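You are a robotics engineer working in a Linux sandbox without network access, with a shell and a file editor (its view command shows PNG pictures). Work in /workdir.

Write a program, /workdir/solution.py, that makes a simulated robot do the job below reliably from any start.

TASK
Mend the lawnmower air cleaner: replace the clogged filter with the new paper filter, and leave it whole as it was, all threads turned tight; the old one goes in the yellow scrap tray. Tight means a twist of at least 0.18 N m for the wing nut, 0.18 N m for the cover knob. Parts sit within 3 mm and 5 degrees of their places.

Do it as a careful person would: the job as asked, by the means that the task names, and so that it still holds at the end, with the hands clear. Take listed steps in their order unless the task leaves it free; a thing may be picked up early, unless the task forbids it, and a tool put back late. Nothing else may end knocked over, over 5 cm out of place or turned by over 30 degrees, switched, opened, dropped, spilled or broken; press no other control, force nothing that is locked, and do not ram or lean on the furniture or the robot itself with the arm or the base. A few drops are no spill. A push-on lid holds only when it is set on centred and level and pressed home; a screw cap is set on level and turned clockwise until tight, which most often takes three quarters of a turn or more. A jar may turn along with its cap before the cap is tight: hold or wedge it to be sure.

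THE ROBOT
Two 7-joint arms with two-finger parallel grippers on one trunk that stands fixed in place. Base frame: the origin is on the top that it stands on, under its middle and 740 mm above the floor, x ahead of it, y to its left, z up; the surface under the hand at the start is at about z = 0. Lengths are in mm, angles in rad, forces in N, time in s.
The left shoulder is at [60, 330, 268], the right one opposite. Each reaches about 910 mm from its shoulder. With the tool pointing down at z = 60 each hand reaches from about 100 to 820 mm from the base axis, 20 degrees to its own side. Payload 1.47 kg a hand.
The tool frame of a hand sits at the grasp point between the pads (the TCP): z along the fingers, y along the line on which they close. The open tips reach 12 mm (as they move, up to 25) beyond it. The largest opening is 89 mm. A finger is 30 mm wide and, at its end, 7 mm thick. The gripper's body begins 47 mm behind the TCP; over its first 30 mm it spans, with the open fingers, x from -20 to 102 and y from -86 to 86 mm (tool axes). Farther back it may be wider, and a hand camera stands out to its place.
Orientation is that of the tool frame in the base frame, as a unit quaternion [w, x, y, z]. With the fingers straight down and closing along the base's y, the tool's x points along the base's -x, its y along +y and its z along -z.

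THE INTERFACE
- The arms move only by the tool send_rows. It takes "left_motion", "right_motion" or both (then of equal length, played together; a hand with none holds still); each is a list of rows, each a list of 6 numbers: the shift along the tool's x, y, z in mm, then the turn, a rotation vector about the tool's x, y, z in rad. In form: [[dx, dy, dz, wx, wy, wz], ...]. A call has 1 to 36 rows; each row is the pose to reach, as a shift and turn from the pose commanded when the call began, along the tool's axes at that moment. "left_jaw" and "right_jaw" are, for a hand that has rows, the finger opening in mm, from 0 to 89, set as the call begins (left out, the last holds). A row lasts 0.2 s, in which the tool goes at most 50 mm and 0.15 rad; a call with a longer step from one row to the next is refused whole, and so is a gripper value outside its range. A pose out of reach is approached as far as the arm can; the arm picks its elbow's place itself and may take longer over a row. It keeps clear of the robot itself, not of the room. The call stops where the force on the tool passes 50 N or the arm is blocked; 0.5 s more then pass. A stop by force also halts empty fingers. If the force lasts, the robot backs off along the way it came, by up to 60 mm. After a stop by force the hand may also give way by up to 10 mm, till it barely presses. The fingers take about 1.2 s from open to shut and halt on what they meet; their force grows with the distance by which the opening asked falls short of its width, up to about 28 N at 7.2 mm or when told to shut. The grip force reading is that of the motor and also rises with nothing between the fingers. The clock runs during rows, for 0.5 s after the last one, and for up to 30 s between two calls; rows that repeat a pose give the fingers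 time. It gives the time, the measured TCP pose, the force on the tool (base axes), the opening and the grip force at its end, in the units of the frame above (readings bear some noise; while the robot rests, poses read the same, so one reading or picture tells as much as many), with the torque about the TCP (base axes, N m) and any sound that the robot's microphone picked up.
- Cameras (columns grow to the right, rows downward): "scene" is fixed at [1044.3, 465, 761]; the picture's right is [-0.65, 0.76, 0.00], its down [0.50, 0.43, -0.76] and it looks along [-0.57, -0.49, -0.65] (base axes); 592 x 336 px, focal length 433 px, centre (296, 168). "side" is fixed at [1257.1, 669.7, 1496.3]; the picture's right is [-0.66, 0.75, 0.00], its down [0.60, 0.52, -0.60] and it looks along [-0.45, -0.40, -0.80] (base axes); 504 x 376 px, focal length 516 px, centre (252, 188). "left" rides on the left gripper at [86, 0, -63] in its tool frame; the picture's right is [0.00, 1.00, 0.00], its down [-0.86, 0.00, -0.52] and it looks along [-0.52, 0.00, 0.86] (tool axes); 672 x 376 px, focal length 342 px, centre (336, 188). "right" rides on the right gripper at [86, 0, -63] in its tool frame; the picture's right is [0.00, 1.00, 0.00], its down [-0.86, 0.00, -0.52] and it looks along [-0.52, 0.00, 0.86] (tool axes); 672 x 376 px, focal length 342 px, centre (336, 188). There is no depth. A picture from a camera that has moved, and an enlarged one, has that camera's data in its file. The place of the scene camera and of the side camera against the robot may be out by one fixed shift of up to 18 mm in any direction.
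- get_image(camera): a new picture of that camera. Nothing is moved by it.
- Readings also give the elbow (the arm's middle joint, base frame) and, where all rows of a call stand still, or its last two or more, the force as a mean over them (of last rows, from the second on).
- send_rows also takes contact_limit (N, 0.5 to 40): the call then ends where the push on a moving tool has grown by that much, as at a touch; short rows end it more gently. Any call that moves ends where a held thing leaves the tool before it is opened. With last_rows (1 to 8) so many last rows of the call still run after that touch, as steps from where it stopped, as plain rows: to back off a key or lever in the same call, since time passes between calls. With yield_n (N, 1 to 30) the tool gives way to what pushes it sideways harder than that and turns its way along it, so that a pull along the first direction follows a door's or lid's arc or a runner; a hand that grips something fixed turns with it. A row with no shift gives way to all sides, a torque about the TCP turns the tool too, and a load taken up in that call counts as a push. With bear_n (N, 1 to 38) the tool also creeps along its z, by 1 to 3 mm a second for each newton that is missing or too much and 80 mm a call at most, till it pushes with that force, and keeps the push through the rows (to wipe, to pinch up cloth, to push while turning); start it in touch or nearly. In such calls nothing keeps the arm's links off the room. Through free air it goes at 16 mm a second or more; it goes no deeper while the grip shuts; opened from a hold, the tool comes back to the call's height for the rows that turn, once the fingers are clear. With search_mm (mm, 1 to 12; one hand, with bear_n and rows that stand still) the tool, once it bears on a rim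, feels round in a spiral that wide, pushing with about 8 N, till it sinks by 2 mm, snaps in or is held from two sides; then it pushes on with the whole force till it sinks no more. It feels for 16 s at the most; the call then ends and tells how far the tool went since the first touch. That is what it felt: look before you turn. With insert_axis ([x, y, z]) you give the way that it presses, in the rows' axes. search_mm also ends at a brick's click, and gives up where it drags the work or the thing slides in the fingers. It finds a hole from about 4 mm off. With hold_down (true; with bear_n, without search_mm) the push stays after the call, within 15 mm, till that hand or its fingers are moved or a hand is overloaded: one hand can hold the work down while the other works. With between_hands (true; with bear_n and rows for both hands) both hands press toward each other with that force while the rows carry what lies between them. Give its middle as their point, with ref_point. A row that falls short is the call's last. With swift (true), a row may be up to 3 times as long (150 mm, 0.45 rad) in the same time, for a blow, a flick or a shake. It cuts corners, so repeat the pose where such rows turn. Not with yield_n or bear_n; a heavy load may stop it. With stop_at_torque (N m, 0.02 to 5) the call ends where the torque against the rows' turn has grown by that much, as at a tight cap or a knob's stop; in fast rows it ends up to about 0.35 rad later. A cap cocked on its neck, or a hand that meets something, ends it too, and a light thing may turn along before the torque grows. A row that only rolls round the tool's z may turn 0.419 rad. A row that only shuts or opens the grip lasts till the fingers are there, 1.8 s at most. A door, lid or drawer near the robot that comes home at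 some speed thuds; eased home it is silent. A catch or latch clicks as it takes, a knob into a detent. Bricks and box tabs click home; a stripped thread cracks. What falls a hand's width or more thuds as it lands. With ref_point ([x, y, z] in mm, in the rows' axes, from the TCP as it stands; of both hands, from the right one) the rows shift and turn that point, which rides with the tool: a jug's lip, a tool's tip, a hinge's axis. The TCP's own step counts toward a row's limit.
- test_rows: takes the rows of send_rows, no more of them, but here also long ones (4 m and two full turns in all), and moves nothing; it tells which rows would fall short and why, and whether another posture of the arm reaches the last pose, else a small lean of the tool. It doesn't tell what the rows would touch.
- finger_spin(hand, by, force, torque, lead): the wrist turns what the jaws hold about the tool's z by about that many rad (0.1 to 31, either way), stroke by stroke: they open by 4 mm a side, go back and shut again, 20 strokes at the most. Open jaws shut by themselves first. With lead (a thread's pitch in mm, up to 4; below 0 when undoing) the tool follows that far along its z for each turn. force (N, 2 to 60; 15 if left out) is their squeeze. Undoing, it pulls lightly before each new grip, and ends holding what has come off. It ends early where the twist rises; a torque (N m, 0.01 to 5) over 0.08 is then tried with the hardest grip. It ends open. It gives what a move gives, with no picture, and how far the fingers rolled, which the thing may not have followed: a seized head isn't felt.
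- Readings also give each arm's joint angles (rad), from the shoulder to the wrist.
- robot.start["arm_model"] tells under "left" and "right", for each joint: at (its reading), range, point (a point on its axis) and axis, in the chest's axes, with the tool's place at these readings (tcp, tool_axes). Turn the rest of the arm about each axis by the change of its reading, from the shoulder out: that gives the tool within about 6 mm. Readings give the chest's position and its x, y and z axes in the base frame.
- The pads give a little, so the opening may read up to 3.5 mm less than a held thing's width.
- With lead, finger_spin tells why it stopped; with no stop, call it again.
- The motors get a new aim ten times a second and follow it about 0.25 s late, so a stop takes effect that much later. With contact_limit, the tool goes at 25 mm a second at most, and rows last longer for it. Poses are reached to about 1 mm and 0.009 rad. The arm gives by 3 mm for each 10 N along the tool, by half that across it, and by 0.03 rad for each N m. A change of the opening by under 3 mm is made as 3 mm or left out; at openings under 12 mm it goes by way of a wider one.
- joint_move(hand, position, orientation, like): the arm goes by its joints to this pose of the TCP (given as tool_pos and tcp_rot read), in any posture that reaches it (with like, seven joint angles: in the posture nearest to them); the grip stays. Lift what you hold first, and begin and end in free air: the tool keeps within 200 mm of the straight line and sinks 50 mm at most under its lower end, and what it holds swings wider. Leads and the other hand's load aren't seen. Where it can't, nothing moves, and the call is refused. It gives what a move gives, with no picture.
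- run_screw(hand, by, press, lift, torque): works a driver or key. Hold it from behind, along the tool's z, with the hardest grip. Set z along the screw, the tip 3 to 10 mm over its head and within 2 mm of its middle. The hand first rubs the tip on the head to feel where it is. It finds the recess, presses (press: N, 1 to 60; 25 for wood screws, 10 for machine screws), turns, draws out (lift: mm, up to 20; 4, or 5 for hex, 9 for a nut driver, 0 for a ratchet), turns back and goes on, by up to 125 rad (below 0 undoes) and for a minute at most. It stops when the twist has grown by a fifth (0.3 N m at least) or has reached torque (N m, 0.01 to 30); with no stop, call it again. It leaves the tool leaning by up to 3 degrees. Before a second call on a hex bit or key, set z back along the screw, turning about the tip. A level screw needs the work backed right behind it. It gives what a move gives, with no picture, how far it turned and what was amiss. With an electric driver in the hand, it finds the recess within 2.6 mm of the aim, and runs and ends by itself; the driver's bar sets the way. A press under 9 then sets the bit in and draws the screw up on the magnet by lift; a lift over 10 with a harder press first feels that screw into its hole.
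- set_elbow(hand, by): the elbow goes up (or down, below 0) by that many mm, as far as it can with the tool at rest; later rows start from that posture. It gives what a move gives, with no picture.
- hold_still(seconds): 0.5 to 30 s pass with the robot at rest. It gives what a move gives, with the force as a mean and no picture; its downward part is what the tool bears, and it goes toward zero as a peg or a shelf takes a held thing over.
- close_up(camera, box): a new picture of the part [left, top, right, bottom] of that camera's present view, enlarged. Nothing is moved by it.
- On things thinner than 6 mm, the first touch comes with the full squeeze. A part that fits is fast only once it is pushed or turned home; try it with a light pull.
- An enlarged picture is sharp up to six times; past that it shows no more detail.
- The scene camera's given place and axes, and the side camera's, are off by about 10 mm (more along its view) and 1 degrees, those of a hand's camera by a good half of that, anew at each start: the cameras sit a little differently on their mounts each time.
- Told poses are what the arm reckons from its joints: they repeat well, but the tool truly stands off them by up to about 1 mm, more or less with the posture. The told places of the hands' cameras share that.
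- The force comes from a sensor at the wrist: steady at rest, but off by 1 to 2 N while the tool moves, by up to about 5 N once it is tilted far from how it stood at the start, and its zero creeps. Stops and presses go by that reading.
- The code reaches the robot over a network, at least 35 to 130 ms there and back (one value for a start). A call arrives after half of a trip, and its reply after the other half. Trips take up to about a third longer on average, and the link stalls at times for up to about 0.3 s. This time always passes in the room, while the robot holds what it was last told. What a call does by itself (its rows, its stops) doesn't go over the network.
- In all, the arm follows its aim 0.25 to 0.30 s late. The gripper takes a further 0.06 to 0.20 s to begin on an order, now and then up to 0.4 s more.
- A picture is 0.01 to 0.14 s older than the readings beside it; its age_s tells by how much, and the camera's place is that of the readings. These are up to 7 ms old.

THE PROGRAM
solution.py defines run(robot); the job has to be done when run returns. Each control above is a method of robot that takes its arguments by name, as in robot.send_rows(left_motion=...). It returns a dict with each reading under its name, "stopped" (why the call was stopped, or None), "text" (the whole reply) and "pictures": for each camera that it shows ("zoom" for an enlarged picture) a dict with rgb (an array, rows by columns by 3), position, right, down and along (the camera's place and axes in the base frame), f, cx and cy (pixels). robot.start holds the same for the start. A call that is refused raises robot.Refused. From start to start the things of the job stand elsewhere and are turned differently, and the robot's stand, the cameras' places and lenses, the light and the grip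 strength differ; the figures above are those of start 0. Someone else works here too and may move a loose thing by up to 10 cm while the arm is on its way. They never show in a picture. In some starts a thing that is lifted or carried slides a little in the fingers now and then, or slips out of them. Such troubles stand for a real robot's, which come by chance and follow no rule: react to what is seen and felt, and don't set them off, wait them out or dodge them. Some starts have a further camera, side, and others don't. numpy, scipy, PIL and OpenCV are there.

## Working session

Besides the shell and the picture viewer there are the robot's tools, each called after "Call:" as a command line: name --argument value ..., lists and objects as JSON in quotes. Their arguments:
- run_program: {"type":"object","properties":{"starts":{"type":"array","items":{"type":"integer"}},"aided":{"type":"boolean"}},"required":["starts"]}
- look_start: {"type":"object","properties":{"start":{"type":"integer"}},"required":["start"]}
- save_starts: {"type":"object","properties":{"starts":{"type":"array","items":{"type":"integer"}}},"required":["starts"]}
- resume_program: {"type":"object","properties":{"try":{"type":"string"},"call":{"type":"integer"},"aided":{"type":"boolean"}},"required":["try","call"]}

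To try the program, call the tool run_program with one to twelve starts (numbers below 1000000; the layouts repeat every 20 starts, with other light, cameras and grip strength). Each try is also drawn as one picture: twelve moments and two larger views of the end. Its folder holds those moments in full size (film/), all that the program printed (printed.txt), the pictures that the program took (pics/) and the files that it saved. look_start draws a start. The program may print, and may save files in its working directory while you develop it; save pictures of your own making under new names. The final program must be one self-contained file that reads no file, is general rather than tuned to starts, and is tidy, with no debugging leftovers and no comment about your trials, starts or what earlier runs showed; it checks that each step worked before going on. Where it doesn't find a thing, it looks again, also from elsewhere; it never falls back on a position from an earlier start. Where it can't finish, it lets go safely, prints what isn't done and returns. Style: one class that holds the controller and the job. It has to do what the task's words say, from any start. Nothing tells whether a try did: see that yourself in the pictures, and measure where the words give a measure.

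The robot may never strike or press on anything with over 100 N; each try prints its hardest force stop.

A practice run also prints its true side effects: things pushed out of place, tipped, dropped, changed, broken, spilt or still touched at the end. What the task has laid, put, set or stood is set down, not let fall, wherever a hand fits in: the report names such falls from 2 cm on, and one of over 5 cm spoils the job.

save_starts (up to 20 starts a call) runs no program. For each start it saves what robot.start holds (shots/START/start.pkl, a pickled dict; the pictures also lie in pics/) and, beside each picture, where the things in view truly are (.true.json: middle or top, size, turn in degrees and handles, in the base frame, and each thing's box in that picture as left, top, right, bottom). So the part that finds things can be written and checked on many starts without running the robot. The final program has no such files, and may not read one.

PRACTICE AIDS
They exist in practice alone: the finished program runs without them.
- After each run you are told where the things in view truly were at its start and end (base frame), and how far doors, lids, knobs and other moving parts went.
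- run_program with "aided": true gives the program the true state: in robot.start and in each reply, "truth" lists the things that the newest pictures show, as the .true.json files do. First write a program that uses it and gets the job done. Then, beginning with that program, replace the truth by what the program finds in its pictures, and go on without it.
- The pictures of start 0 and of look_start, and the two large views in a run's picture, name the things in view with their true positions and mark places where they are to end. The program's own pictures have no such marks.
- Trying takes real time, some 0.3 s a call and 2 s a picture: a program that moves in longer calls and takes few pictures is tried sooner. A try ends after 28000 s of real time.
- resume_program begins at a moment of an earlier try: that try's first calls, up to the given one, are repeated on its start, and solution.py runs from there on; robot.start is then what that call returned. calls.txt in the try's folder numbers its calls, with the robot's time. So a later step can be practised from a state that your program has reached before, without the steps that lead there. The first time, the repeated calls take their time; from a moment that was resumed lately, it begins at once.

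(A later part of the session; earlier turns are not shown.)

```bash
cd /workdir && sed -n 480,962p job2.py
```

```text
        n = max(1, int(np.ceil(np.linalg.norm(target - p) / step)))
        stop = self.play([(p + (target - p) * i / n, R) for i in range(1, n + 1)], contact_limit=limit)
        if stop and "as was asked" not in stop:
            raise RuntimeError(stop)
        if stop:
            way = (target - p) / np.linalg.norm(target - p)
            self.aim[self.hand] = p + way * (way @ (self.tool(self.hand)[0] - p)), R
        return bool(stop)

    def twist(self, z, roll, step=0.38):
        """Poses that roll the hand on the stud's axis while it goes to height z."""
        p, R = self.aim[self.hand]
        first, stud = self.roll(self.hand, p, R), self.places["carburettor"]
        n = max(1, int(np.ceil(abs(roll - first) / step)))
        return [(at(stud, p[2] + (z - p[2]) * i / n), self.axes(self.hand, at(stud, z), first + (roll - first) * i / n))
                for i in range(1, n + 1)]

    def jaws(self, opening):
        """Set the opening; returns the one reached."""
        self.play([self.aim[self.hand]], opening)
        return self.state[self.hand + "_gripper_width"]

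    def stow(self):
        """Put the hand in use out of the other one's way."""
        hand = self.hand
        side = np.sign(self.shoulder[hand][1])
        spots = [at(self.shoulder[hand] + r * turn(side * a)[:, 0], 400) for r in (340, 470) for a in np.arange(-0.4, 1.45, 0.2)]
        poses = [(p, self.axes(hand, p, roll)) for p in spots for roll in np.linspace(-2, 2, 9) if abs(p[1]) < 680]
        P, R = map(np.array, zip(*poses))
        cost = self.strain(hand, P, R, 89) + np.maximum(0, 190 - self.wall_gap(P)) / 10
        cost -= (np.linalg.norm(P[:, :2] - self.places["carburettor"][:2], axis=1) + self.radius(hand, P)) / 200
        self.hop(*poses[np.argmin(cost)], 89)
        if self.wall_gap(self.shoulder[hand]) > 450:
            self.order("set_elbow", hand=hand, by=150)

    def use(self, hand):
        """Make this the hand in use."""
        if hand != self.hand:
            self.stow()
            self.hand = hand

    # ---- Seeing

    def view(self, picture, camera):
        """A picture with its camera, maps from -1 to 1 of each colour, and what of the robot is in the way."""
        rgb = cv2.GaussianBlur(picture["rgb"].astype(np.float32), (0, 0), 0.9)
        r, g, b = np.log(rgb + 4).transpose(2, 0, 1)
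        rg, gb, light = r - g, g - b, (r + g + b) / 3
        brown = (rg > 0.1) & (gb > 0.1) & (abs(rg - gb) < 0.35) & (light > 3)
        tint, cast, level = [np.median(m[brown]) for m in (r - b, gb - rg, light)] if brown.any() else (0.55, 0.0, 4.3)
        warm = (r - b) / tint
        around = cv2.medianBlur(np.clip(warm[::8, ::8] * 100, 45, 130).astype(np.uint8), 15) / 100
        plain = 0.22 + cast + rg - gb  # neither green nor yellow
        maps = dict(red=(rg - gb - 0.3) / 0.15, yellow=(gb - rg - 0.6) / 0.25, green=(0.22 * tint - rg) / 0.12,
                    grey=np.minimum((0.62 - warm / cv2.resize(around, rgb.shape[1::-1])) / 0.3, plain / 0.12),
                    black=np.minimum.reduce([(-1.9 - np.log(np.maximum(warm * np.exp(light - level), 0.02))) / 0.8,
                                             (plain + 0.05) / 0.15, (level + 0.4 - light) / 0.25]),
                    white=np.minimum((0.6 - abs(warm)) / 0.2, (light - level - 0.1) / 0.25))
        maps["wood"] = -np.maximum.reduce([(0.55 - warm) / 0.2, maps["yellow"], maps["red"], maps["green"]])
        own = list(MAST)
        for hand in HANDS:
            (p, R), gap = self.tool(hand), self.state[hand + "_gripper_width"] / 2
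            own += [p + np.vstack([block((-13, 13), (s * (gap - 2), s * (gap + 11)), [28 - 13 * (gap / 44.5) ** 3]),
                                   block((-20, 20), (s * (gap - 2), s * (gap + 30)), [-35])]) @ R.T for s in (-1, 1)]
            joints = [at(self.shoulder[hand], 0), self.shoulder[hand], np.array(self.state[hand + "_elbow"])]
            joints += [p - 290 * R[:, 2], p - 70 * R[:, 2]] * (camera not in HANDS)
            own += [np.vstack([lathe((45, -30), (r, 0), (45, 30))[::2] + q for q in np.linspace(a, b, 6)])
                    for r, a, b in zip((65, 85, 100, 60), joints, joints[1:])]
        return dict(camera=camera, rgb=rgb, position=np.array(picture["position"], float), f=picture["f"], own=own,
                    centre=np.array([picture["cx"], picture["cy"]]) - 0.5,
                    axes=np.array([picture[k] for k in ("right", "down", "along")], float),
                    maps={colour: np.clip(m, -1, 1).astype(np.float32) for colour, m in maps.items()})

    def look(self):
        return self.view(self.order("get_image", camera=self.hand)["pictures"][self.hand], self.hand)

    def project(self, view, points, mount=None):
        """Pixels and depths of points."""
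        mount = self.mount[view["camera"]] if mount is None else mount
        q = ((points - view["position"]) @ view["axes"].T - mount[:3]) @ cv2.Rodrigues(mount[3:])[0]
        return view["centre"] + view["f"] * q[..., :2] / np.maximum(q[..., 2:], 1), q[..., 2]

    def paint(self, canvas, pixels, value):
        """Fill the convex hull of some pixels."""
        if len(pixels) > 2:
            hull = cv2.convexHull(np.round(np.clip(pixels, -8000, 8000) * 16).astype(np.int32))
            cv2.fillConvexPoly(canvas, hull, value, shift=4)

    def stack_in_doubt(self):
        """Whether a large part has fallen on the stud, or is lost and may have."""
        return any(part and part not in self.places and "pitch" not in PARTS[part] for part in (*self.unsure, self.astray))

    def masked(self, view, *but):
        """The view with the robot and all known things masked out, but for the things named."""
        hidden = list(view["own"])
        for name, pose in self.places.items():
            local = []
            if name == "carburettor" and name not in but:
                local = BODY + [LABEL] * ("knob" not in but)
                hidden += [points for part in self.stack for points in self.solids(part, pose + (0, 0, 0, 0, PARTS[part]["seat"]))]
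            elif but == (name,) == ("carburettor",):
                local = [lathe((42, 76), (42, 190))] * self.stack_in_doubt()
            elif name == "tray":
                local = TRAY_WALLS * ("nut" in but)  # their gleam looks like metal
            elif name == "leaflet" and self.unsure:
                local = [EASEL]
            elif name not in (*but, *self.unsure):
                hidden += self.solids(name, pose)
            hidden += [points @ turn(pose[2]).T + at(pose, 0) for points in local]
        if self.held and view["camera"] == self.hand:
            (p, R), (foot, axes), part = self.tool(self.hand), self.grip, PARTS[self.held]
            hull = lathe((part["radius"] + 3, -6), (part["radius"] + 3, part["height"]))
            hidden.append(p + (foot + hull @ axes.T) @ R.T)
        seen = np.ones(view["rgb"].shape[:2], np.uint8)
        for points in hidden:
            pixels, depth = self.project(view, points)
            self.paint(seen, pixels[depth > 20], 0)
        return dict(view, seen=seen, maps={colour: m * seen for colour, m in view["maps"].items()})

    def frame(self, name, pose):
        """The foot and the axes of a thing that rests at this pose."""
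        R, points = turn(pose[2], pose[3]), CORNERS[name]
        if name == "nut" and abs(pose[3]) == PI / 2:  # it rolls onto one wing or the other
            R = R @ turn(0.37 * np.sign(pose[3]))
        return at(pose[:2] - R[:2, 2] * points[:, 2].max() / 2, pose[4] - (points @ R[2]).min()), R

    def solids(self, name, pose):
        """The points of each of a thing's pieces, in the base frame."""
        foot, R = self.frame(name, pose)
        return [foot + points @ R.T for _, points in SHAPES[name][1]]

    def pieces(self, name, pose):
        """(colour, amount of it, points) for each piece of a thing and of what shows with it on the stud."""
        group = {name: pose}
        if name == "carburettor":
            shown = self.stack[self.stack.index("cover"):] if "cover" in self.stack else self.stack[:1]
            group.update({part: [*pose[:4], PARTS[part]["seat"]] for part in shown}, stud=[*pose[:4], BASE])
        elif pose[4] >= PERCH:
            group.update(stud=[*self.places["carburettor"][:4], BASE])
        return [(SHAPES[part][0], value, points) for part, place in group.items()
                for (value, _), points in zip(SHAPES[part][1], self.solids(part, place))]

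    def likeness(self, view, colour, pieces):
        """How well a colour fills the pieces' outline and ends at it, from -1 to 1."""
        shown = []
        for own, value, points in sorted(pieces, key=lambda piece: -np.linalg.norm(piece[2].mean(axis=0) - view["position"])):
            pixels, depth = self.project(view, points)
            shown.append((value * (own == colour), pixels[depth > 20]))
        corners = np.concatenate([pixels for value, pixels in shown if value])
        if len(corners) < 3:
            return 0.0
        size = np.array(view["seen"].shape[::-1])
        low, high = np.maximum(corners.min(axis=0), -size / 2), np.minimum(corners.max(axis=0), 1.5 * size)
        if (np.minimum(high, size) <= np.maximum(low, 0)).any():
            return 0.0
        zoom = 72 / (high - low).max()
        origin = (low + high) / 2 - 47.5 / zoom
        mask = np.zeros((192, 192), np.uint8)
        for value, pixels in shown:
            self.paint(mask, (pixels - origin) * 2 * zoom + 0.5, int(255 * value))
        mask = cv2.resize(mask, (96, 96), interpolation=cv2.INTER_AREA) / np.float32(255)
        blur = cv2.GaussianBlur(mask, (0, 0), 3.5)
        patch = cv2.warpAffine(view["maps"][colour], zoom * np.column_stack([np.eye(2), -origin]), (96, 96))
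        inner, outer = mask * (1.04 - blur), (1 - mask) * blur
        return float((inner * patch).sum() / (inner.sum() + 1) - (outer * patch).sum() / (outer.sum() + 1)) / 2

    def round(self, name, pose):
        """Whether a thing at this pose looks the same at any heading."""
        return name in PARTS and name != "nut" and abs(np.sin(pose[3])) < 0.1

    def total_likeness(self, views, name, pose):
        """The likeness of a thing at this pose, summed over views."""
        colours = [SHAPES[name][0]] + ["red"] * (name == "carburettor" and bool(self.stack) and not self.stack_in_doubt())
        pieces = self.pieces(name, pose)
        return sum(self.likeness(view, colour, pieces) for view in views for colour in colours) / len(colours)

    def match(self, views, name, seeds, tries):
        """The (likeness, pose) pairs reached from the most promising seeds, best first."""

        def cost(pose):
            return -self.total_likeness(views, name, pose)

        def climb(seed):
            n = 2 if self.round(name, seed) else 3
            steps = np.diag([SIZES[name] / 14, SIZES[name] / 14, 0.15, 0, 0])[:n]
            best = minimize(lambda x: cost(seed + x @ steps), np.zeros(n), method="Nelder-Mead",
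                            options=dict(initial_simplex=np.eye(n + 1, n, -1), xatol=0.03, fatol=1, maxfev=120))
            return -best.fun, seed + best.x @ steps

        results = [climb(seed) for seed in sorted(seeds, key=cost)[:tries]]
        pose = results[0][1] if results else None
        if "filter" in name and results and pose[3] == PI / 2:  # either of its red ends may have been taken for the other
            length = np.append(46.5 * turn(pose[2])[:, 0], (0, 0))
            results.append(climb(min(pose + length, pose - length, key=cost)))
        return sorted(results, key=lambda result: -result[0])[:tries]

    def edges(self, view, name, pose, reach):
        """Points of the visible outlines, their normals in the picture, the best edge near each and its strength."""
        seen = cv2.erode(view["seen"], np.ones((7, 7)), borderValue=0)
        solids, marks = [points for _, _, points in self.pieces(name, pose)], []
        for points in sorted(solids, key=lambda solid: np.linalg.norm(solid.mean(axis=0) - view["position"])):
            pixels = np.clip(self.project(view, points)[0], -2000, 2000)
            ring = cv2.convexHull(pixels.astype(np.float32), returnPoints=False)[:, 0]
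            ring = np.append(ring, ring[0])
            sides = np.diff(pixels[ring], axis=0)
            run = np.append(0, np.cumsum(np.linalg.norm(sides, axis=1) + 1e-6))
            t = np.arange(0.5, run[-1], np.clip(run[-1] / 60, 2, 8))
            spots = np.column_stack([np.interp(t, run, c) for c in points[ring].T])
            normals = (sides / np.diff(run)[:, None])[np.searchsorted(run, t) - 1] @ [[0, 1], [-1, 0]]
            on = self.project(view, spots)[0]
            u, v = np.clip(np.round(on), 0, np.array(seen.shape[::-1]) - 1).astype(int).T
            marks.append(np.hstack([spots, normals, on])[seen[v, u] > 0])
            self.paint(seen, pixels, 0)
        spots, normals, on = np.split(np.concatenate(marks), [3, 5], axis=1)
        if not len(spots):
            return spots, normals, on, np.zeros(0)
        offsets = np.arange(-reach - 1, reach + 1.1, 0.25)
        lines = cv2.remap(view["rgb"], (on[:, None] + offsets[:, None] * normals[:, None]).astype(np.float32), None, cv2.INTER_CUBIC)
        step = np.linalg.norm(lines[:, 6:] - lines[:, :-6], axis=2)
        contrast = step / (step + 0.12 * np.linalg.norm(lines.mean(axis=1), axis=1)[:, None] + 4)
        crest = (step[:, 1:-1] >= step[:, 2:]) & (step[:, 1:-1] >= step[:, :-2])
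        strength = crest * contrast[:, 1:-1] ** 2 * np.exp(-(offsets[4:-4] / reach) ** 2)
        return spots, normals, on + offsets[4:-4][strength.argmax(axis=1), None] * normals, strength.max(axis=1)

    def refine(self, views, name, pose, slack=10.0, calibrate=False):
        """Fit outlines to the pictures' edges, and the camera's mount too if asked: (how well, pose)."""
        hand = views[0]["camera"]
        scale = np.array([slack, slack, 1e-3 if self.round(name, pose) else 0.5] + [5, 5, 12, 0.008, 0.008, 0.008] * calibrate)
        for reach in (9, 9, 7, 5, 4, 3, 2, 2) if calibrate else (5, 3, 2):
            marks = []
            for view in views:
                own = pose
                if reach > 5:
                    own = self.match([view], name, [pose + [*shift, 0, 0] for shift in block((-8, 0, 8), (-8, 0, 8), [0])], 1)[0][1]
                spots, *rest = self.edges(view, name, own, reach)
                marks.append((view, (spots - at(own, 0)) @ turn(own[2] - pose[2]), *rest))

            def misses(x):
                R, shift, mount = turn(x[2]), at(pose[:2] + x[:2], 0), x[3:] if calibrate else None
                return np.concatenate([((self.project(view, spots @ R.T + shift, mount)[0] - pixels) * normals).sum(axis=1)
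                                       for view, spots, normals, pixels, _ in marks])

            weights = np.concatenate([mark[-1] for mark in marks])
            x = np.append(np.zeros(3), self.mount[hand])[:len(scale)]
            for spread in (reach, reach / 2, reach / 3):
                miss = misses(x)
                slopes = np.column_stack([(misses(x + 0.01 * step) - miss) * 100 for step in np.diag(scale)])
                pull = slopes.T * weights / (1 + (miss / spread) ** 2) ** 2
                x = x - scale * np.linalg.solve(pull @ slopes + 3 * np.eye(len(x)), pull @ miss + 3 * x / scale)
            quality = (weights / (1 + misses(x) ** 2)).sum() / (len(weights) + 10)
            pose = pose + [*x[:3], 0, 0]
            if calibrate:
                self.mount[hand] = x[3:]
        return quality, pose

    def pinpoint(self, views, name, pose):
        """The best edge fit near a pose: (how well, pose)."""
        starts = [pose + [x, y, a, 0, 0] for x, y in ((0, 0), (2.5, 0), (-2.5, 0), (0, 2.5), (0, -2.5))
                  for a in ((-0.3, 0, 0.3) if name == "nut" else [0])]
        return max((self.refine(views, name, start) for start in starts), key=lambda result: result[0])

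    def from_above(self, view, image, z, grid):
        """What an image of the view shows at the points of a grid at height z."""
        pixels, depth = self.project(view, np.concatenate([grid, 0 * grid[..., :1] + z], axis=-1))
        pixels[depth < 20] = -9
        return cv2.remap(image, pixels.astype(np.float32), None, cv2.INTER_LINEAR)

    def blobs(self, views, name, perch=0):
        """Places on the bench, or at the height of a perch, that show a patch of the thing's colour and size."""
        cell = max(2.5, SIZES[name] / 16)
        grid = np.stack(np.meshgrid(np.arange(-150, 1000, cell), np.arange(-800, 800, cell), indexing="ij"), axis=-1)
        z = 10 if name == "carburettor" else perch + 0.65 * CORNERS[name][:, 2].max()
        found = sum(np.maximum(0, self.from_above(view, view["maps"][SHAPES[name][0]], z, grid)) for view in views)
        spread = SIZES[name] / 4 / cell
        patches = cv2.GaussianBlur(found, (0, 0), spread) - cv2.GaussianBlur(found, (0, 0), 2.5 * spread)
        peaks = (patches == cv2.dilate(patches, np.ones((9, 9)))) & (patches > 0.01)
        if name != "leaflet":
            peaks &= (self.wall_gap(grid) > -10) & (np.linalg.norm(grid, axis=2) > 75)
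        return grid[peaks][np.argsort(-patches[peaks])]

    def seeds(self, name, spot, perch=0):
        """Groups of like poses to try for a thing near a spot."""
        spots = spot + [(0, 0), (1, 0), (-1, 0), (0, 1), (0, -1)] * np.array(SIZES[name] / 5)
        floors, groups = np.full(5, perch), []
        for below, half, height in (("carburettor", (95, 70), PLATE), ("tray", (70, 50), 4)):
            if name in PARTS and below in self.places and not perch:
                pose = self.places[below]
                floors += height * (abs((spots - pose[:2]) @ turn(pose[2])[:2, :2]) < half).all(axis=1)
        for tip in [0] + PARTS[name]["tips"] if name in self.unsure else [self.places[name][3] if name in self.places else 0]:
            headings = np.arange(6).reshape(1, 6) * PI / 6
            if tip % PI:
                headings = np.arange(12).reshape(4, 3) * PI / 6
            elif name == "leaflet":
                headings = np.arctan2(spot[1], spot[0] - 200) + headings - 2.9
            elif name == "carburettor" and name in self.places:
                headings = self.places[name][2] + headings - PI / 3
            elif name in PARTS and name != "nut":
                headings = [[0]]
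            groups += [[np.array([*xy, heading, tip, floor]) for xy in spots for heading in group]
                       for group in headings for floor in np.unique(floors)]
        return groups

    def novelty(self, views, name, spot):
        """Below 0 where something of a part's colour was all along. The nut, which is hard to make out, gains by being new."""
        grid, z = spot[:2] + np.mgrid[-1:1:25j, -1:1:25j].T * PARTS[name]["radius"], PARTS[name]["height"] / 2
        colour = SHAPES[name][0]
        now, before = (np.median([np.maximum(0, self.from_above(view, view["maps"][shade], z, grid)).mean() for view in group
                                  if self.from_above(view, view["seen"], z, grid).mean() > 0.5] or [0.05])
                       for group, shade in ((views, colour), (self.first_views, colour.replace("black", "grey"))))
        if name == "nut":  # it fills no more than a third of the square around it
            return np.clip(1.5 * min(now, 0.6 - now) - 3 * before, -0.3, 0.3)
        return np.clip(1.5 * now - 3 * before, -0.3, 0)

    def fits(self, views, name, groups, tries=1):
        """(likeness, edge fit, pose) of the best matches from groups of seeds."""
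        matches = [(likeness, pose) for seeds in groups for likeness, pose in self.match(views, name, seeds, tries)
                   if pose[4] < PERCH or np.linalg.norm((pose - self.places["carburettor"])[:2]) < 30]
        results = []
        for likeness, pose in sorted(matches, key=lambda found: -found[0])[:4 * len(views)]:
            novelty = self.novelty(views, name, pose) if name in PARTS and pose[4] < PERCH else 0
            results.append((likeness / len(views) + novelty, *self.pinpoint(views, name, pose)))
        self.note(name, results)
        return results

    def best(self, results):
        """The best of such fits, as (score, pose)."""
        scored = [(likeness + 2 * edges, pose) for likeness, edges, pose in results]
        return max(scored, key=lambda result: result[0], default=(0, None))

    def detect(self, view, name):
        """The pose of a known thing in a view, or None: first where it was last seen, then anywhere."""
        views, last = [self.masked(view, name)], self.places[name]
        least = {"nut": (0.15, 0.22), "tray": (0.2, 0.08)}.get(name, (0.2, 0.17))
        headings = np.arange(6) * PI / 6 if name == "nut" and not last[3] else [0]
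        there = [[last + [x, y, a, 0, 0] for x, y, _ in block((-0.1, 0, 0.1), (-0.1, 0, 0.1), [0]) * SIZES[name] for a in headings]]
        anywhere = [seeds for spot in self.blobs(views, name)[:8] for seeds in self.seeds(name, spot)]

        def good(fits):
            return [fit for fit in fits if fit[0] > least[0] and fit[1] > least[1]]

        results = good(self.fits(views, name, there, 2)) or good(self.fits(views, name, anywhere, 2))
        if name == "carburettor":  # where its plate runs out of the picture, the edges tell more than the colour
            results += good([(self.total_likeness(views, name, last), *self.pinpoint(views, name, last))])
        return self.best(results)[1]

    def shows_hole(self, views, pose):
        """Whether the knob's upper face has a dark spot in its middle."""
        foot, axes = self.frame("knob", pose)
        face = foot + 18.5 * axes[:, 2]
        grid, depths = face[:2] + np.mgrid[-12:12.1:0.5, -12:12.1:0.5].T, []
        for view in views:
            light = np.log(self.from_above(view, view["rgb"][..., 1].copy(), face[2], grid) + 4)
            spot = cv2.GaussianBlur(light, (0, 0), 2)
            depths.append((cv2.morphologyEx(spot, cv2.MORPH_CLOSE, np.ones((17, 17))) - spot)[18:31, 18:31].max())
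        self.note("hole", np.round(depths, 2))
        return max(depths) > 0.58

    def note(self, *what):
        pass

    def on_stud(self, name):
        """Look whether a part is on the stud: its pose there, or None."""
        views = [self.view_carburettor(roll) for roll in ((-0.8, 0.8) if name == "nut" else [0.0])]
        views = [self.masked(view, name, "carburettor") for view in views]
        seat = np.array([*self.places["carburettor"][:3], 0, PARTS[name]["seat"]])
        if name == "nut":
            found = [self.refine(views, name, seat + (0, 0, heading, 0, height), 1)
                     for heading in np.arange(12) * PI / 12 for height in (0, 7)]
        else:
            poses = [seat + (0, 0, 0, 0, height) for height in range(0, 45, 4)]
            found = [(self.likeness(views[0], SHAPES[name][0], self.pieces(name, pose)), pose) for pose in poses]
        score, pose = max(found, key=lambda result: result[0])
        self.note(name, [(-1, score, pose)])
        return pose if score > {"knob": 0.12, "nut": 0.21}.get(name, 0.28) else None

    def tour(self, near):
        """Yields views of the bench from one place after another, beginning above this one."""
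        stops = []
        for hand in [self.hand] if self.held else HANDS:
            shoulder = self.shoulder[hand][:2]
            out = near[:2] - shoulder
            spots = [shoulder + out * np.clip(1, 300 / np.linalg.norm(out), 560 / np.linalg.norm(out))]
            spots += [shoulder + r * turn(a)[:2, 0] for r in (330, 560) for a in (-0.9, 0, 0.9)]
            stops += [(np.linalg.norm(spot - near[:2]) + 250 * (hand != self.hand), hand, at(spot, 320), roll)
                      for k, spot in enumerate(spots) for roll in ((1.6, -1.6) if k else (1.6, 0, -1.6))]
        for _, hand, p, roll in sorted(stops, key=lambda stop: stop[0]):
            R = self.axes(hand, p, roll)
            if self.strain(hand, p[None], R[None], 89)[0] < 3 and abs(p[1]) < 600:
                self.use(hand)
                self.mind_wrist()
                if self.strain(hand, p[None], R[None], 89)[0] < 3 and self.reaches(p, R, 0):
                    self.hop(p, R, None if self.held else 89)
                    yield self.look()

    def find(self, name):
        """Look from elsewhere for a thing that isn't where it was."""
        for view in self.tour(self.places[name]):
            if self.locate(name, view) is not None:
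                return
        raise RuntimeError(f"the {name} is nowhere to be seen")

    def locate(self, name, view=None):
        """Look for a thing from where the hand is, and note its pose."""
        pose = self.detect(view or self.look(), name)
        if pose is not None:
            self.places[name] = pose
        return pose

    def doubt(self, name):
        """Have a part looked for before it is next handled."""
        self.unsure.setdefault(name, self.aim[self.hand][0])

    def sightings(self, views, name, checked):
        """The (score, pose) of what looks like a lost part in each of these views, but for spots already checked."""
        found = []
        for view in (self.masked(view, name) for view in views):
            spots = [spot for spot in self.blobs([view], name) if np.linalg.norm(spot - self.unsure[name][:2]) < 450
                     and all(np.linalg.norm(spot - other) > 25 for other in checked) and self.novelty([view], name, spot) > -0.1]
            found += [self.best(self.fits([view], name, self.seeds(name, spot))) for spot in spots[:5]]
        return found

    def perched(self, view, name):
        """Sightings of a small part that lies beside the stud, on top of what is on it."""
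        perch = max((PARTS[part]["seat"] + PARTS[part]["height"] for part in self.stack if "pitch" not in PARTS[part]), default=BASE)
        views = [self.masked(view, name, *self.places)]
        spots = [spot for spot in self.blobs(views, name, perch) if np.linalg.norm(spot - self.places["carburettor"][:2]) < 30]
        return [self.best(self.fits(views, name, self.seeds(name, spot, perch))) for spot in spots[:2]]

    def look_around(self, name):
        """Views of a loose part from three sides that are open, as close as there is room."""
        target = at(self.places[name], self.places[name][4] + PARTS[name]["height"] / 2)
        hindered = np.linalg.norm((target - self.aim[OTHER[self.hand]][0])[:2]) < 200
        self.use(min(HANDS, key=lambda hand: abs(self.radius(hand, target) - 420) + (hand != self.hand) * (-400 if hindered else 200)))
        heading, slope, z = block(np.arange(24) * PI / 12, (0.3, 0.6, 0.95), (120, 160, 210, 270)).T
        R = np.array([turn(h) @ DOWN for h in heading])
        rays = slope[:, None] * R[..., 0] + UP
        P = target + rays * (z + 63 - target[2])[:, None] - R @ (86, 0, -63)
        cost = self.strain(self.hand, P, R, 89) + z / 100 + 2 * abs(slope - 0.6) + 5 * (z < target[2] + 100)
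        cost += np.maximum(0, np.maximum(130 - np.linalg.norm(P[:, :2], axis=1), -P[:, 0])) / 5  # not behind the mast
        sight = [self.gaps(target + rise * rays, R, np.zeros((1, 4)), self.columns(name))[1][:, 0] for rise in range(12, 160, 7)]
        cost += np.clip(14 - np.min(sight, axis=0), 0, 25) * 0.8
        views = []
        for _ in range(3):
            option = self.first_in_reach([(cost[i], P[i], R[i]) for i in np.argsort(cost)], 0)
            if option:
                self.hop(*option[1:], 89)
                views.append(self.look())
                cost += 1.5 * (1 + R[..., 0] @ option[2][:, 0]) ** 2 + 3 * (R[..., 0] @ option[2][:, 0] > 0.9)
        return views

    def make_out(self, views, name, rough):
        """The pose of a part near a rough one, from close views; None if it isn't there."""
        perch = rough[4] * (rough[4] >= PERCH)
        views = [self.masked(view, *(self.places if perch else [name])) for view in views]
        spots = [rough[:2]] + [spot for spot in self.blobs(views, name, perch) if 8 < np.linalg.norm(spot - rough[:2]) < 40][:1]
        fits = self.fits(views, name, [seeds for spot in spots for seeds in self.seeds(name, spot, perch)])
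        score, pose = self.best(fit for fit in fits if fit[0] > 0.15)
        if score < (0.5 if perch else 0.6):
            return None
        if name == "knob" and pose[3] < 1:
            pose += self.shows_hole(views, pose) * np.array([0, 0, PI, PI - 2 * pose[3], 0])
        elif name in ("knob", "new filter") and pose[3] == rough[3] == PI / 2:  # on its side, its two ends look alike
            pose[2] += PI * (np.cos((pose - rough)[2]) < 0)
        return pose

    def examine(self, name):
        """Find a part that may have fallen, on the stud or anywhere else, and tell how it lies."""
        self.searches += 1
        last, checked = self.places.pop(name, None), []
        if last is not None and self.searches % 4:
            sightings = [(1.0, last)]
        else:
            checked += [] if last is None else [last[:2]]  # what can never be lifted there is taken for a look-alike
            self.stack, self.astray = [part for part in self.stack if part != name], None
            sightings = self.sightings([self.look()], name, checked)
            self.use(self.main)
            if self.on_stud(name) is not None:
                self.stack.append(name)
                self.astray = name
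                del self.unsure[name]
                return
            if "pitch" in PARTS[name]:
                sightings += self.perched(self.look(), name)
```

```bash
cd /workdir && sed -n 1102,1482p job2.py
```

```text
    # ---- Handling

    def pinches(self, name, pose, wanted):
        """Yields (cost, position, orientation, width, whether it is the grip wanted, foot, axes) for a part at this pose.

        The hand may lean about the line on which its jaws close, and take the part with the middle or an edge of its pads.
        """
        foot, axes = self.frame(name, pose)
        for k, (lines, height, width) in enumerate(GRIPS[name]):
            for y, lean in itertools.product(lines @ axes.T, {wanted, -0.75, -0.55, -0.3, 0, 0.3, 0.6, 0.95, 1.15}):
                if abs(y[2]) > (0.7 if name == "nut" else 0.5):  # level jaws roll the nut into line as they close
                    continue
                y = y * (1, 1, name != "nut")
                R = turn(np.arctan2(-y[0], y[1])) @ cv2.Rodrigues(np.arcsin(y[2]) * np.eye(3)[0])[0] @ turn(0, PI + lean)
                (x_up, y_up, z_up), (across, _, along) = R[2].round(6), axes[:, 2] @ R
                neck = name == "cover" and k == 0
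                if z_up > -0.4 or neck and along > 0.01:
                    continue
                pinch = foot + axes[:, 2] * (64 - 12 * along + 15 * abs(across) if neck else height)
                tilt = np.arctan2(across, -along)
                left_over = np.arccos(min(1, np.hypot(across, along)) * np.cos(tilt - np.clip(tilt, -0.62, 1.05)))
                for edge in [0] if neck else (0, 10, -10):
                    true = k == 0 and not pose[3] and lean == wanted and not edge
                    room = pinch[2] - pose[4] - (CLEAR if true else 1.2) - 15 * abs(x_up) - edge * x_up - abs(y_up) * (width / 2 + 17)
                    depth = min(12 if width < 60 else 20, room / -z_up)
                    if depth > 1.6:
                        cost = 4 * (not true) + 0.5 * k + 3 * abs(y_up) + 0.15 * abs(edge) + 0.3 * max(0, 8 - depth)
                        cost += 5 * left_over + 4 * (left_over > TOPPLE)
                        yield cost, pinch - R @ (edge, 0, FINGER - depth), R, width, true, foot, axes

    def grasps(self, hand, name, pose, wanted):
        """(cost, position, orientation, opening, whether it is the grip wanted, foot, axes) for this hand, best first."""
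        cost, P, R, widths, *rest = map(np.array, zip(*self.pinches(name, pose, wanted)))
        cost += max(0, self.regrips - 2) * np.random.default_rng(self.regrips).uniform(0.5, 1.5, len(cost)) * ~rest[0]
        if name in self.released:
            cost -= 0.3 * (np.einsum("nij,ij->n", R, self.released[name]) > 2.98)
        options = []
        for width in np.unique(widths):
            these = np.flatnonzero(widths == width)
            for opening in {min(89, width + 20), width + 9}:
                total = cost[these] + 0.25 * (width + 20 - opening) + self.strain(hand, P[these], R[these], opening, name)
                options += [(value, P[i], R[i], opening, *(column[i] for column in rest)) for value, i in zip(total, these)]
        return sorted(options, key=lambda option: option[0])

    def first_in_reach(self, options, back):
        """The first of these (cost, position, orientation, ...) that the arm can get to from `back` mm short of it, or None."""
        self.mind_wrist()
        for _ in range(20):
            if not options or options[0][0] > 70:
                break
            p, R = options[0][1:3]
            if self.reaches(p, R, back):
                return options[0]
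            self.missed.append((p, R))
            options = [option for option in options if np.linalg.norm(option[1] - p) > 60 or (option[2] * R).sum() < 2.92]
        self.go_home()
        return None

    def shut(self, name, foot, axes, true=True):
        """Grip a part that has this foot and these axes, and check the grip by its width."""
        width, part = self.jaws(0), PARTS[name]
        if abs(width - part["width"]) > 3 if true else width < 8:
            self.doubt(name)
            raise RuntimeError(f"the grip missed the {name}")
        p, R = self.tool(self.hand)
        foot, axes = R.T @ (foot - p), R.T @ axes
        foot[1] = -axes[1, 2] * part["height"] / 2
        self.held, self.grip, self.width, self.true_grip = name, (foot, axes), width, true

    def pick(self, name, wanted, just_examined):
        """Pick up a part that is not screwed on, looking once more just before the hand goes in."""
        hand, on_stud = self.hand, name in self.stack
        for _ in range(6):
            pose = self.on_stud(name) if on_stud else self.places[name]
            if pose is None:
                return self.doubt(name)
            option = self.first_in_reach(self.grasps(hand, name, pose, wanted), 45)
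            if option is None:
                self.doubt(name)
                raise RuntimeError(f"no way of reaching the {name} was found")
            _, p, R, opening, true, foot, axes = option
            if not true and not pose[3]:
                self.shun(pose)
            self.hop(p - 45 * R[:, 2], R, opening)
            self.released[name] = R
            now = pose if on_stud or just_examined and not true else self.locate(name)
            if now is None and not just_examined:
                return self.doubt(name)
            if now is None or name == self.astray:
                now, true = pose, False
            turned = 0 if self.round(name, now) else abs(wrap(2 * (now - pose)[2])) / 2
            if np.linalg.norm((now - pose)[[0, 1, 4]]) < 4.5 and turned < 0.12:
                break
        else:
            true = False
        p, foot = p + at(now - pose, 0), foot + at(now - pose, 0)
        self.travel([p - 45 * R[:, 2]])
        self.missed.append((p, R))
        if self.slide(p, 6, 3) and np.linalg.norm(self.aim[hand][0] - p) > (2 if true else 12):
            if not on_stud:
                self.doubt(name)
            raise RuntimeError(f"the fingers touched something on the way to the {name}")
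        self.shut(name, foot, axes, true)
        self.lift(on_stud)

    def lift(self, off_stud):
        """Draw the gripped part out: gently until it is known to be free, then straight off the stud or back the way the hand came."""
        name, (p, R) = self.held, self.aim[self.hand]
        out = UP if off_stud else -R[:, 2]
        if all(self.slide(p + 10 * out, 8) for _ in range(1 if off_stud else 2)):
            self.held = None
            self.doubt(name)
            raise RuntimeError(f"the {name} is stuck")
        self.stack = [part for part in self.stack if part != name]
        self.places.pop(name, None)
        self.missed, self.searches, self.astray = [], 0, None
        if off_stud:
            self.travel([at(p, max(p[2] + 10, STUD_TOP + 16 + np.linalg.norm(self.grip[0])))], step=13)
        elif out[2] < 0.99:
            self.travel([p + 45 * out], step=13)

    def set_down(self, spots):
        """Set the held part down on the best of these (cost, place) pairs, as near upright as the grip allows."""
        name, part, (foot, axes) = self.held, PARTS[self.held], self.grip
        hull = foot + CORNERS[name] @ axes.T
        outline = np.vstack([hull, block((-15, 15), [0], [26 - 13 * (self.width / 89) ** 3])])
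        tilt, upright, found = np.arctan2(axes[0, 2], -axes[2, 2]), axes[2, 2] < -0.81, []
        for lean in [tilt] if upright else {np.clip(tilt, -0.62, 1.3), -0.55, -0.4, 0, 0.6, 0.8, 0.95, 1.05, 1.2}:
            for R in (turn(heading, PI + lean) for heading in np.arange(24) * PI / 12):
                reach = at(R @ (foot + axes[:, 2] * part["height"] / 2), (outline @ R[2]).min())
                left_over = np.arccos(min(1, R[2] @ axes[:, 2]))
                found += [(spot - reach, R, extra + 8 * left_over + 4 * (left_over > TOPPLE), spot) for extra, spot in spots]
        P, R, extra, places = map(np.array, zip(*found))
        opening = min(89, max(part["opening"], self.width + 14))
        cost = self.strain(self.hand, P, R, opening, name) + extra
        options = [(cost[i], P[i], R[i], places[i]) for i in np.argsort(cost)]
        option = self.first_in_reach(options, 20) if options[0][2][2, 2] > -0.99 else options[0]
        if option is None:
            raise RuntimeError(f"no way of setting the {name} down was found")
        _, p, R, spot = option
        self.hop(p + 24 * UP, R)
        early = 24 if name in self.unsure else 12  # it may have slid down in the fingers
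        if not self.slide(p - 14 * UP, 3, 1.5) or self.aim[self.hand][0][2] > p[2] + early:
            self.shun(spot)
            raise RuntimeError(f"the {name} found no footing")
        self.jaws(opening)
        self.held, self.released[name] = None, R
        x, y, _ = R @ axes[:, 0 if upright else 2]
        self.places[name] = np.array([*spot[:2], np.arctan2(y, x), PI / 2 * (R[2] @ axes[:, 2] < 0.7), spot[2]])
        self.travel([self.aim[self.hand][0] + 3 * UP - 75 * R[:, 2]], step=25)
        if not upright or name in self.unsure or self.locate(name) is None:
            self.unsure[name] = spot

    def unscrew(self, name):
        """Turn a threaded part off stroke by stroke, trying after each whether it lifts."""
        part, hand = PARTS[name], self.hand
        pose = self.on_stud(name)
        if pose is None:
            return self.doubt(name)
        stud, start, end = self.places["carburettor"], 2.3, -2.3
        if name == "nut":
            start, end = wrap(2 * (self.azimuth(hand, stud) - pose[2] - PI / 2 - 0.8)) / 2 + 0.8, -PI / 2
        z = part["seat"] + CLEAR + FINGER
        self.travel([at(stud, STUD_TOP + 40)], self.axes(hand, at(stud, z), start), part["opening"])
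        unloaded = self.state[hand + "_wrist_force"][2]
        if self.slide(at(stud, z), 6):
            raise RuntimeError(f"the fingers touched something on the way to the {name}")
        for stroke in range(30):
            self.shut(name, at(stud, z - CLEAR - FINGER), self.aim[hand][1] @ DOWN @ turn(PI / 2))
            if name == self.astray and not stroke and not self.slide(at(stud, z + 9), 5):
                return self.lift(True)
            z += part["pitch"] * (start - end) / (2 * PI)
            poses = self.twist(z, end, 0.38 if stroke else 0.2)
            stop = self.play(poses + [(poses[-1][0] + 2 * UP, poses[-1][1])] * 3)
            if stop:
                raise RuntimeError(stop)
            if self.state[hand + "_mean force"][2] - unloaded > -1.8 and not self.slide(at(stud, z + 9), 5):
                return self.lift(True)
            start, self.held = -end, None
            self.play([(at(stud, z), self.aim[hand][1])] * 3 + self.twist(z, start), part["opening"])
        raise RuntimeError(f"the {name} does not come off its thread")

    def put_on_stud(self, roll):
        """Lower the held part over the stud, feeling for the hole if it stops early."""
        name, part, hand = self.held, PARTS[self.held], self.hand
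        self.view_carburettor(roll)
        if abs(self.state[hand + "_gripper_width"] - part["width"]) > 3:
            raise RuntimeError(f"the {name} has shifted in the fingers")
        R = self.axes(hand, at(self.places["carburettor"], 0), roll)
        seated = at(self.places["carburettor"], part["seat"] + part["rest"]) - R @ self.grip[0]
        above = at(seated, STUD_TOP + 9 + self.grip[0][2])
        self.travel([at(above, self.aim[hand][0][2]), above], R)
        for _ in range(3):
            self.slide(seated - 7 * UP, 4, 2 if "pitch" in part else 5)
            if self.aim[hand][0][2] < seated[2] + 2.5:
                break
            self.play([self.aim[hand]] * 2, bear_n=6, search_mm=5)
            self.aim[hand] = self.tool(hand)
            if self.aim[hand][0][2] < seated[2] + 6.5:
                break
        self.note("rests", self.aim[hand][0] - seated)
        if not -4 < self.aim[hand][0][2] - seated[2] < 6.5:
            raise RuntimeError(f"the {name} did not go down onto its seat")
        self.stack.append(name)

    def screw(self):
        """Start the held part on its thread, run it down stroke by stroke and tighten it; returns the twist reached."""
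        part, hand = PARTS[self.held], self.hand
        winged = self.held == "nut"
        end, home = PI / 2 if winged else 2.2, part["seat"] + CLEAR + FINGER
        self.play(self.twist(self.aim[hand][0][2], end, 0.3), bear_n=4)
        if not self.slide(self.aim[hand][0] + 9 * UP, 5, 2):
            raise RuntimeError(f"the {self.stack.pop()} did not catch its thread")
        z = home + 5.5 * part["pitch"]
        for _ in range(30):
            roll = self.roll(hand, *self.aim[hand])
            start = roll - PI * np.floor((roll + 2.4) / PI) if winged else -end
            self.play([self.aim[hand]] * 3 + self.twist(z, start), part["opening"])
            unloaded, torques = self.state[hand + "_ft_torque"][2], [0, 0]
            if abs(self.jaws(0) - part["width"]) > 3:
                raise RuntimeError(f"the grip missed the {self.held}")
            z = max(z - part["pitch"] * (end - start) / (2 * PI), home)
            if not self.play(self.twist(z, end, 0.3), stop_at_torque=0.13):
                continue
            if z > home + 1.5 * part["pitch"]:
                raise RuntimeError(f"the {self.held} binds before it is down")
            while self.roll(hand, *self.aim[hand]) < 2.6:
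                if self.play(self.twist(z, self.roll(hand, *self.aim[hand]) + 0.05)):
                    break
                torques.append(self.state[hand + "_ft_torque"][2] - unloaded)
                if np.mean(torques[-3:]) > TIGHT:  # single readings chatter
                    return np.mean(torques[-3:])
        raise RuntimeError(f"the {self.held} does not get tight")

    def recover(self):
        """After a mishap: set down what is still held, or else let go and back away."""
        name, hand = self.held, self.hand
        if name and name not in self.stack:
            self.doubt(name)
            self.width = self.jaws(0)
            if self.width > 8:
                if np.linalg.norm(self.aim[hand][0][:2] - self.places["carburettor"][:2]) < 30:
                    self.lift(True)
                return self.set_down(self.free_spots(name, {hand, self.main}))
            self.places.pop(name, None)
            self.order("hold_still", seconds=4)
        self.held = None
        width = self.state[hand + "_gripper_width"]
        if self.squeezing and width > 8:
            self.jaws(max(46, min(89, width + 16)))
        p, R = self.aim[hand]
        if p[2] < 215:
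            self.play([(p - back * R[:, 2], R) for back in range(10, 70, 10)], contact_limit=10)
        if self.squeezing:
            self.jaws(46)

    # ---- The job

    def fetch(self, name, hand, tilt=0.0):
        """Get a part upright into this hand with this tilt, by way of the bench and the other hand if need be."""
        for self.regrips in range(10):
            doubtful = sorted(self.unsure)
            for part in doubtful:
                self.examine(part)
            if name in self.stack:
                self.use(self.main)
            else:
                costs = {h: self.grasps(h, name, self.places[name], tilt)[0][0] + 6 * (h != hand) + (h != self.hand) for h in HANDS}
                self.use(min(costs, key=costs.get))
            if name in self.stack and "pitch" in PARTS[name]:
                self.unscrew(name)
            else:
                self.pick(name, tilt if self.hand == hand else 0.0, name in doubtful)
            if self.held:
                if self.hand == hand and self.true_grip:
                    return
                self.set_down(self.free_spots(name, {hand, self.hand}))
        raise RuntimeError(f"the {name} could not be taken properly")

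    def remove(self, name):
        """Take a part off the stud and set it down on the bench."""
        self.fetch(name, self.main)
        self.set_down(self.free_spots(name, [self.main]))

    def tray_spot(self, hand):
        """The tray's middle, or a little beside it if that is too near the hand's own shoulder."""
        tray = self.places["tray"]
        shifts = block(np.arange(-32, 33, 4), (-8, -4, 0, 4, 8), [4]) @ turn(tray[2]).T
        spots = at(tray, 0) + shifts
        return spots[np.argmin(np.linalg.norm(shifts, axis=1) + 5 * np.maximum(0, 208 - self.radius(hand, spots)))]

    def scrap(self, name):
        """Set a part down in the tray and see that it is in there."""
        tilts = {hand: self.tilt_for(hand, self.tray_spot(hand) + 160 * UP) for hand in (self.main, OTHER[self.main])}
        hand = next((hand for hand in tilts if tilts[hand] is not None), None)
        if hand is None:
            raise RuntimeError("the tray is out of reach")
        self.fetch(name, hand, tilts[hand])
        p = self.tray_spot(hand) + 140 * UP
        self.hop(p, self.axes(hand, p, 0.0, turn(self.azimuth(hand, p), -tilts[hand]) @ -UP))
        if self.locate("tray") is None:
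            self.find("tray")
        self.set_down([(0, self.tray_spot(hand))])
        if name in self.unsure:
            self.examine(name)
        tray, pose = self.places["tray"], self.places[name]
        if (abs((pose - tray)[:2] @ turn(tray[2])[:2, :2]) > (50, 30)).any():
            raise RuntimeError(f"the {name} is not in the tray")

    def fit(self, name):
        """Put a part on the stud, and tighten it or see that it is on its seat."""
        part = PARTS[name]
        if name in self.unsure and name not in self.places:
            self.examine(name)
        if name in self.stack:
            self.remove(name)
        self.fetch(name, self.main)
        stud = self.places["carburettor"]
        as_it_was = self.roll(self.hand, at(stud, STUD_TOP), turn(stud[2]) @ self.grip[1].T)
        self.put_on_stud(-2.2 if "pitch" in part else as_it_was if name == "cover" and abs(as_it_was) < 1.2 else 0.0)
        if "pitch" in part:
            print(f"The {name} is tight at {self.screw():.2f} N m.")
        self.jaws(part["opening"])
        self.held = None
        self.travel([at(self.aim[self.hand][0], STUD_TOP + 60)])
        if "pitch" not in part:
            pose = self.on_stud(name)
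            if pose is None or pose[4] > part["seat"] + 4:
                raise RuntimeError(f"the {name} is not seen on its seat")

    def finish(self):
        """Leave the hand empty and clear of the work."""
        if self.held:
            self.recover()
        p = self.aim[self.hand][0]
        self.travel([at(p, max(p[2], 290))], jaw=89)

    def let_go(self):
        """Lower what is held until it bears on something, and leave it there."""
        p = self.aim[self.hand][0]
        self.slide(at(p, 20), 3)
        self.jaws(PARTS[self.held]["opening"])
        self.held = None
        self.slide(at(p, max(p[2], STUD_TOP + 60)), 10)

    def attempt(self, step, *arguments):
        """Carry out a step, recovering and trying again when it goes wrong."""
        for trial in range(10):
            try:
                if trial:
                    self.recover()
                return step(*arguments)
            except self.mishaps as error:
                trouble = str(error)
                print(f"Trouble: {trouble}.")
        raise RuntimeError(trouble)

    def run(self):
        steps = [("find the things", self.survey)]
        steps += [(f"take off the {name}", self.remove, name) for name in ("knob", "cover", "nut")]
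        steps += [("put the old filter in the tray", self.scrap, "old filter")]
        steps += [(f"fit the {name}", self.fit, name) for name in ("new filter", "nut", "cover", "knob")]
        try:
            while steps:
                self.attempt(*steps[0][1:])
                steps.pop(0)
            print("The new filter is fitted, both threads are tight and the old filter is in the tray.")
        except RuntimeError:
            print("Not done: " + ", ".join(step[0] for step in steps) + ".")
        try:
            self.attempt(self.finish)
        except RuntimeError:
            print("The hand could not be put away.")
            if self.held:
                with contextlib.suppress(*self.mishaps):
                    self.let_go()


def run(robot):
    Job(robot).run()
```

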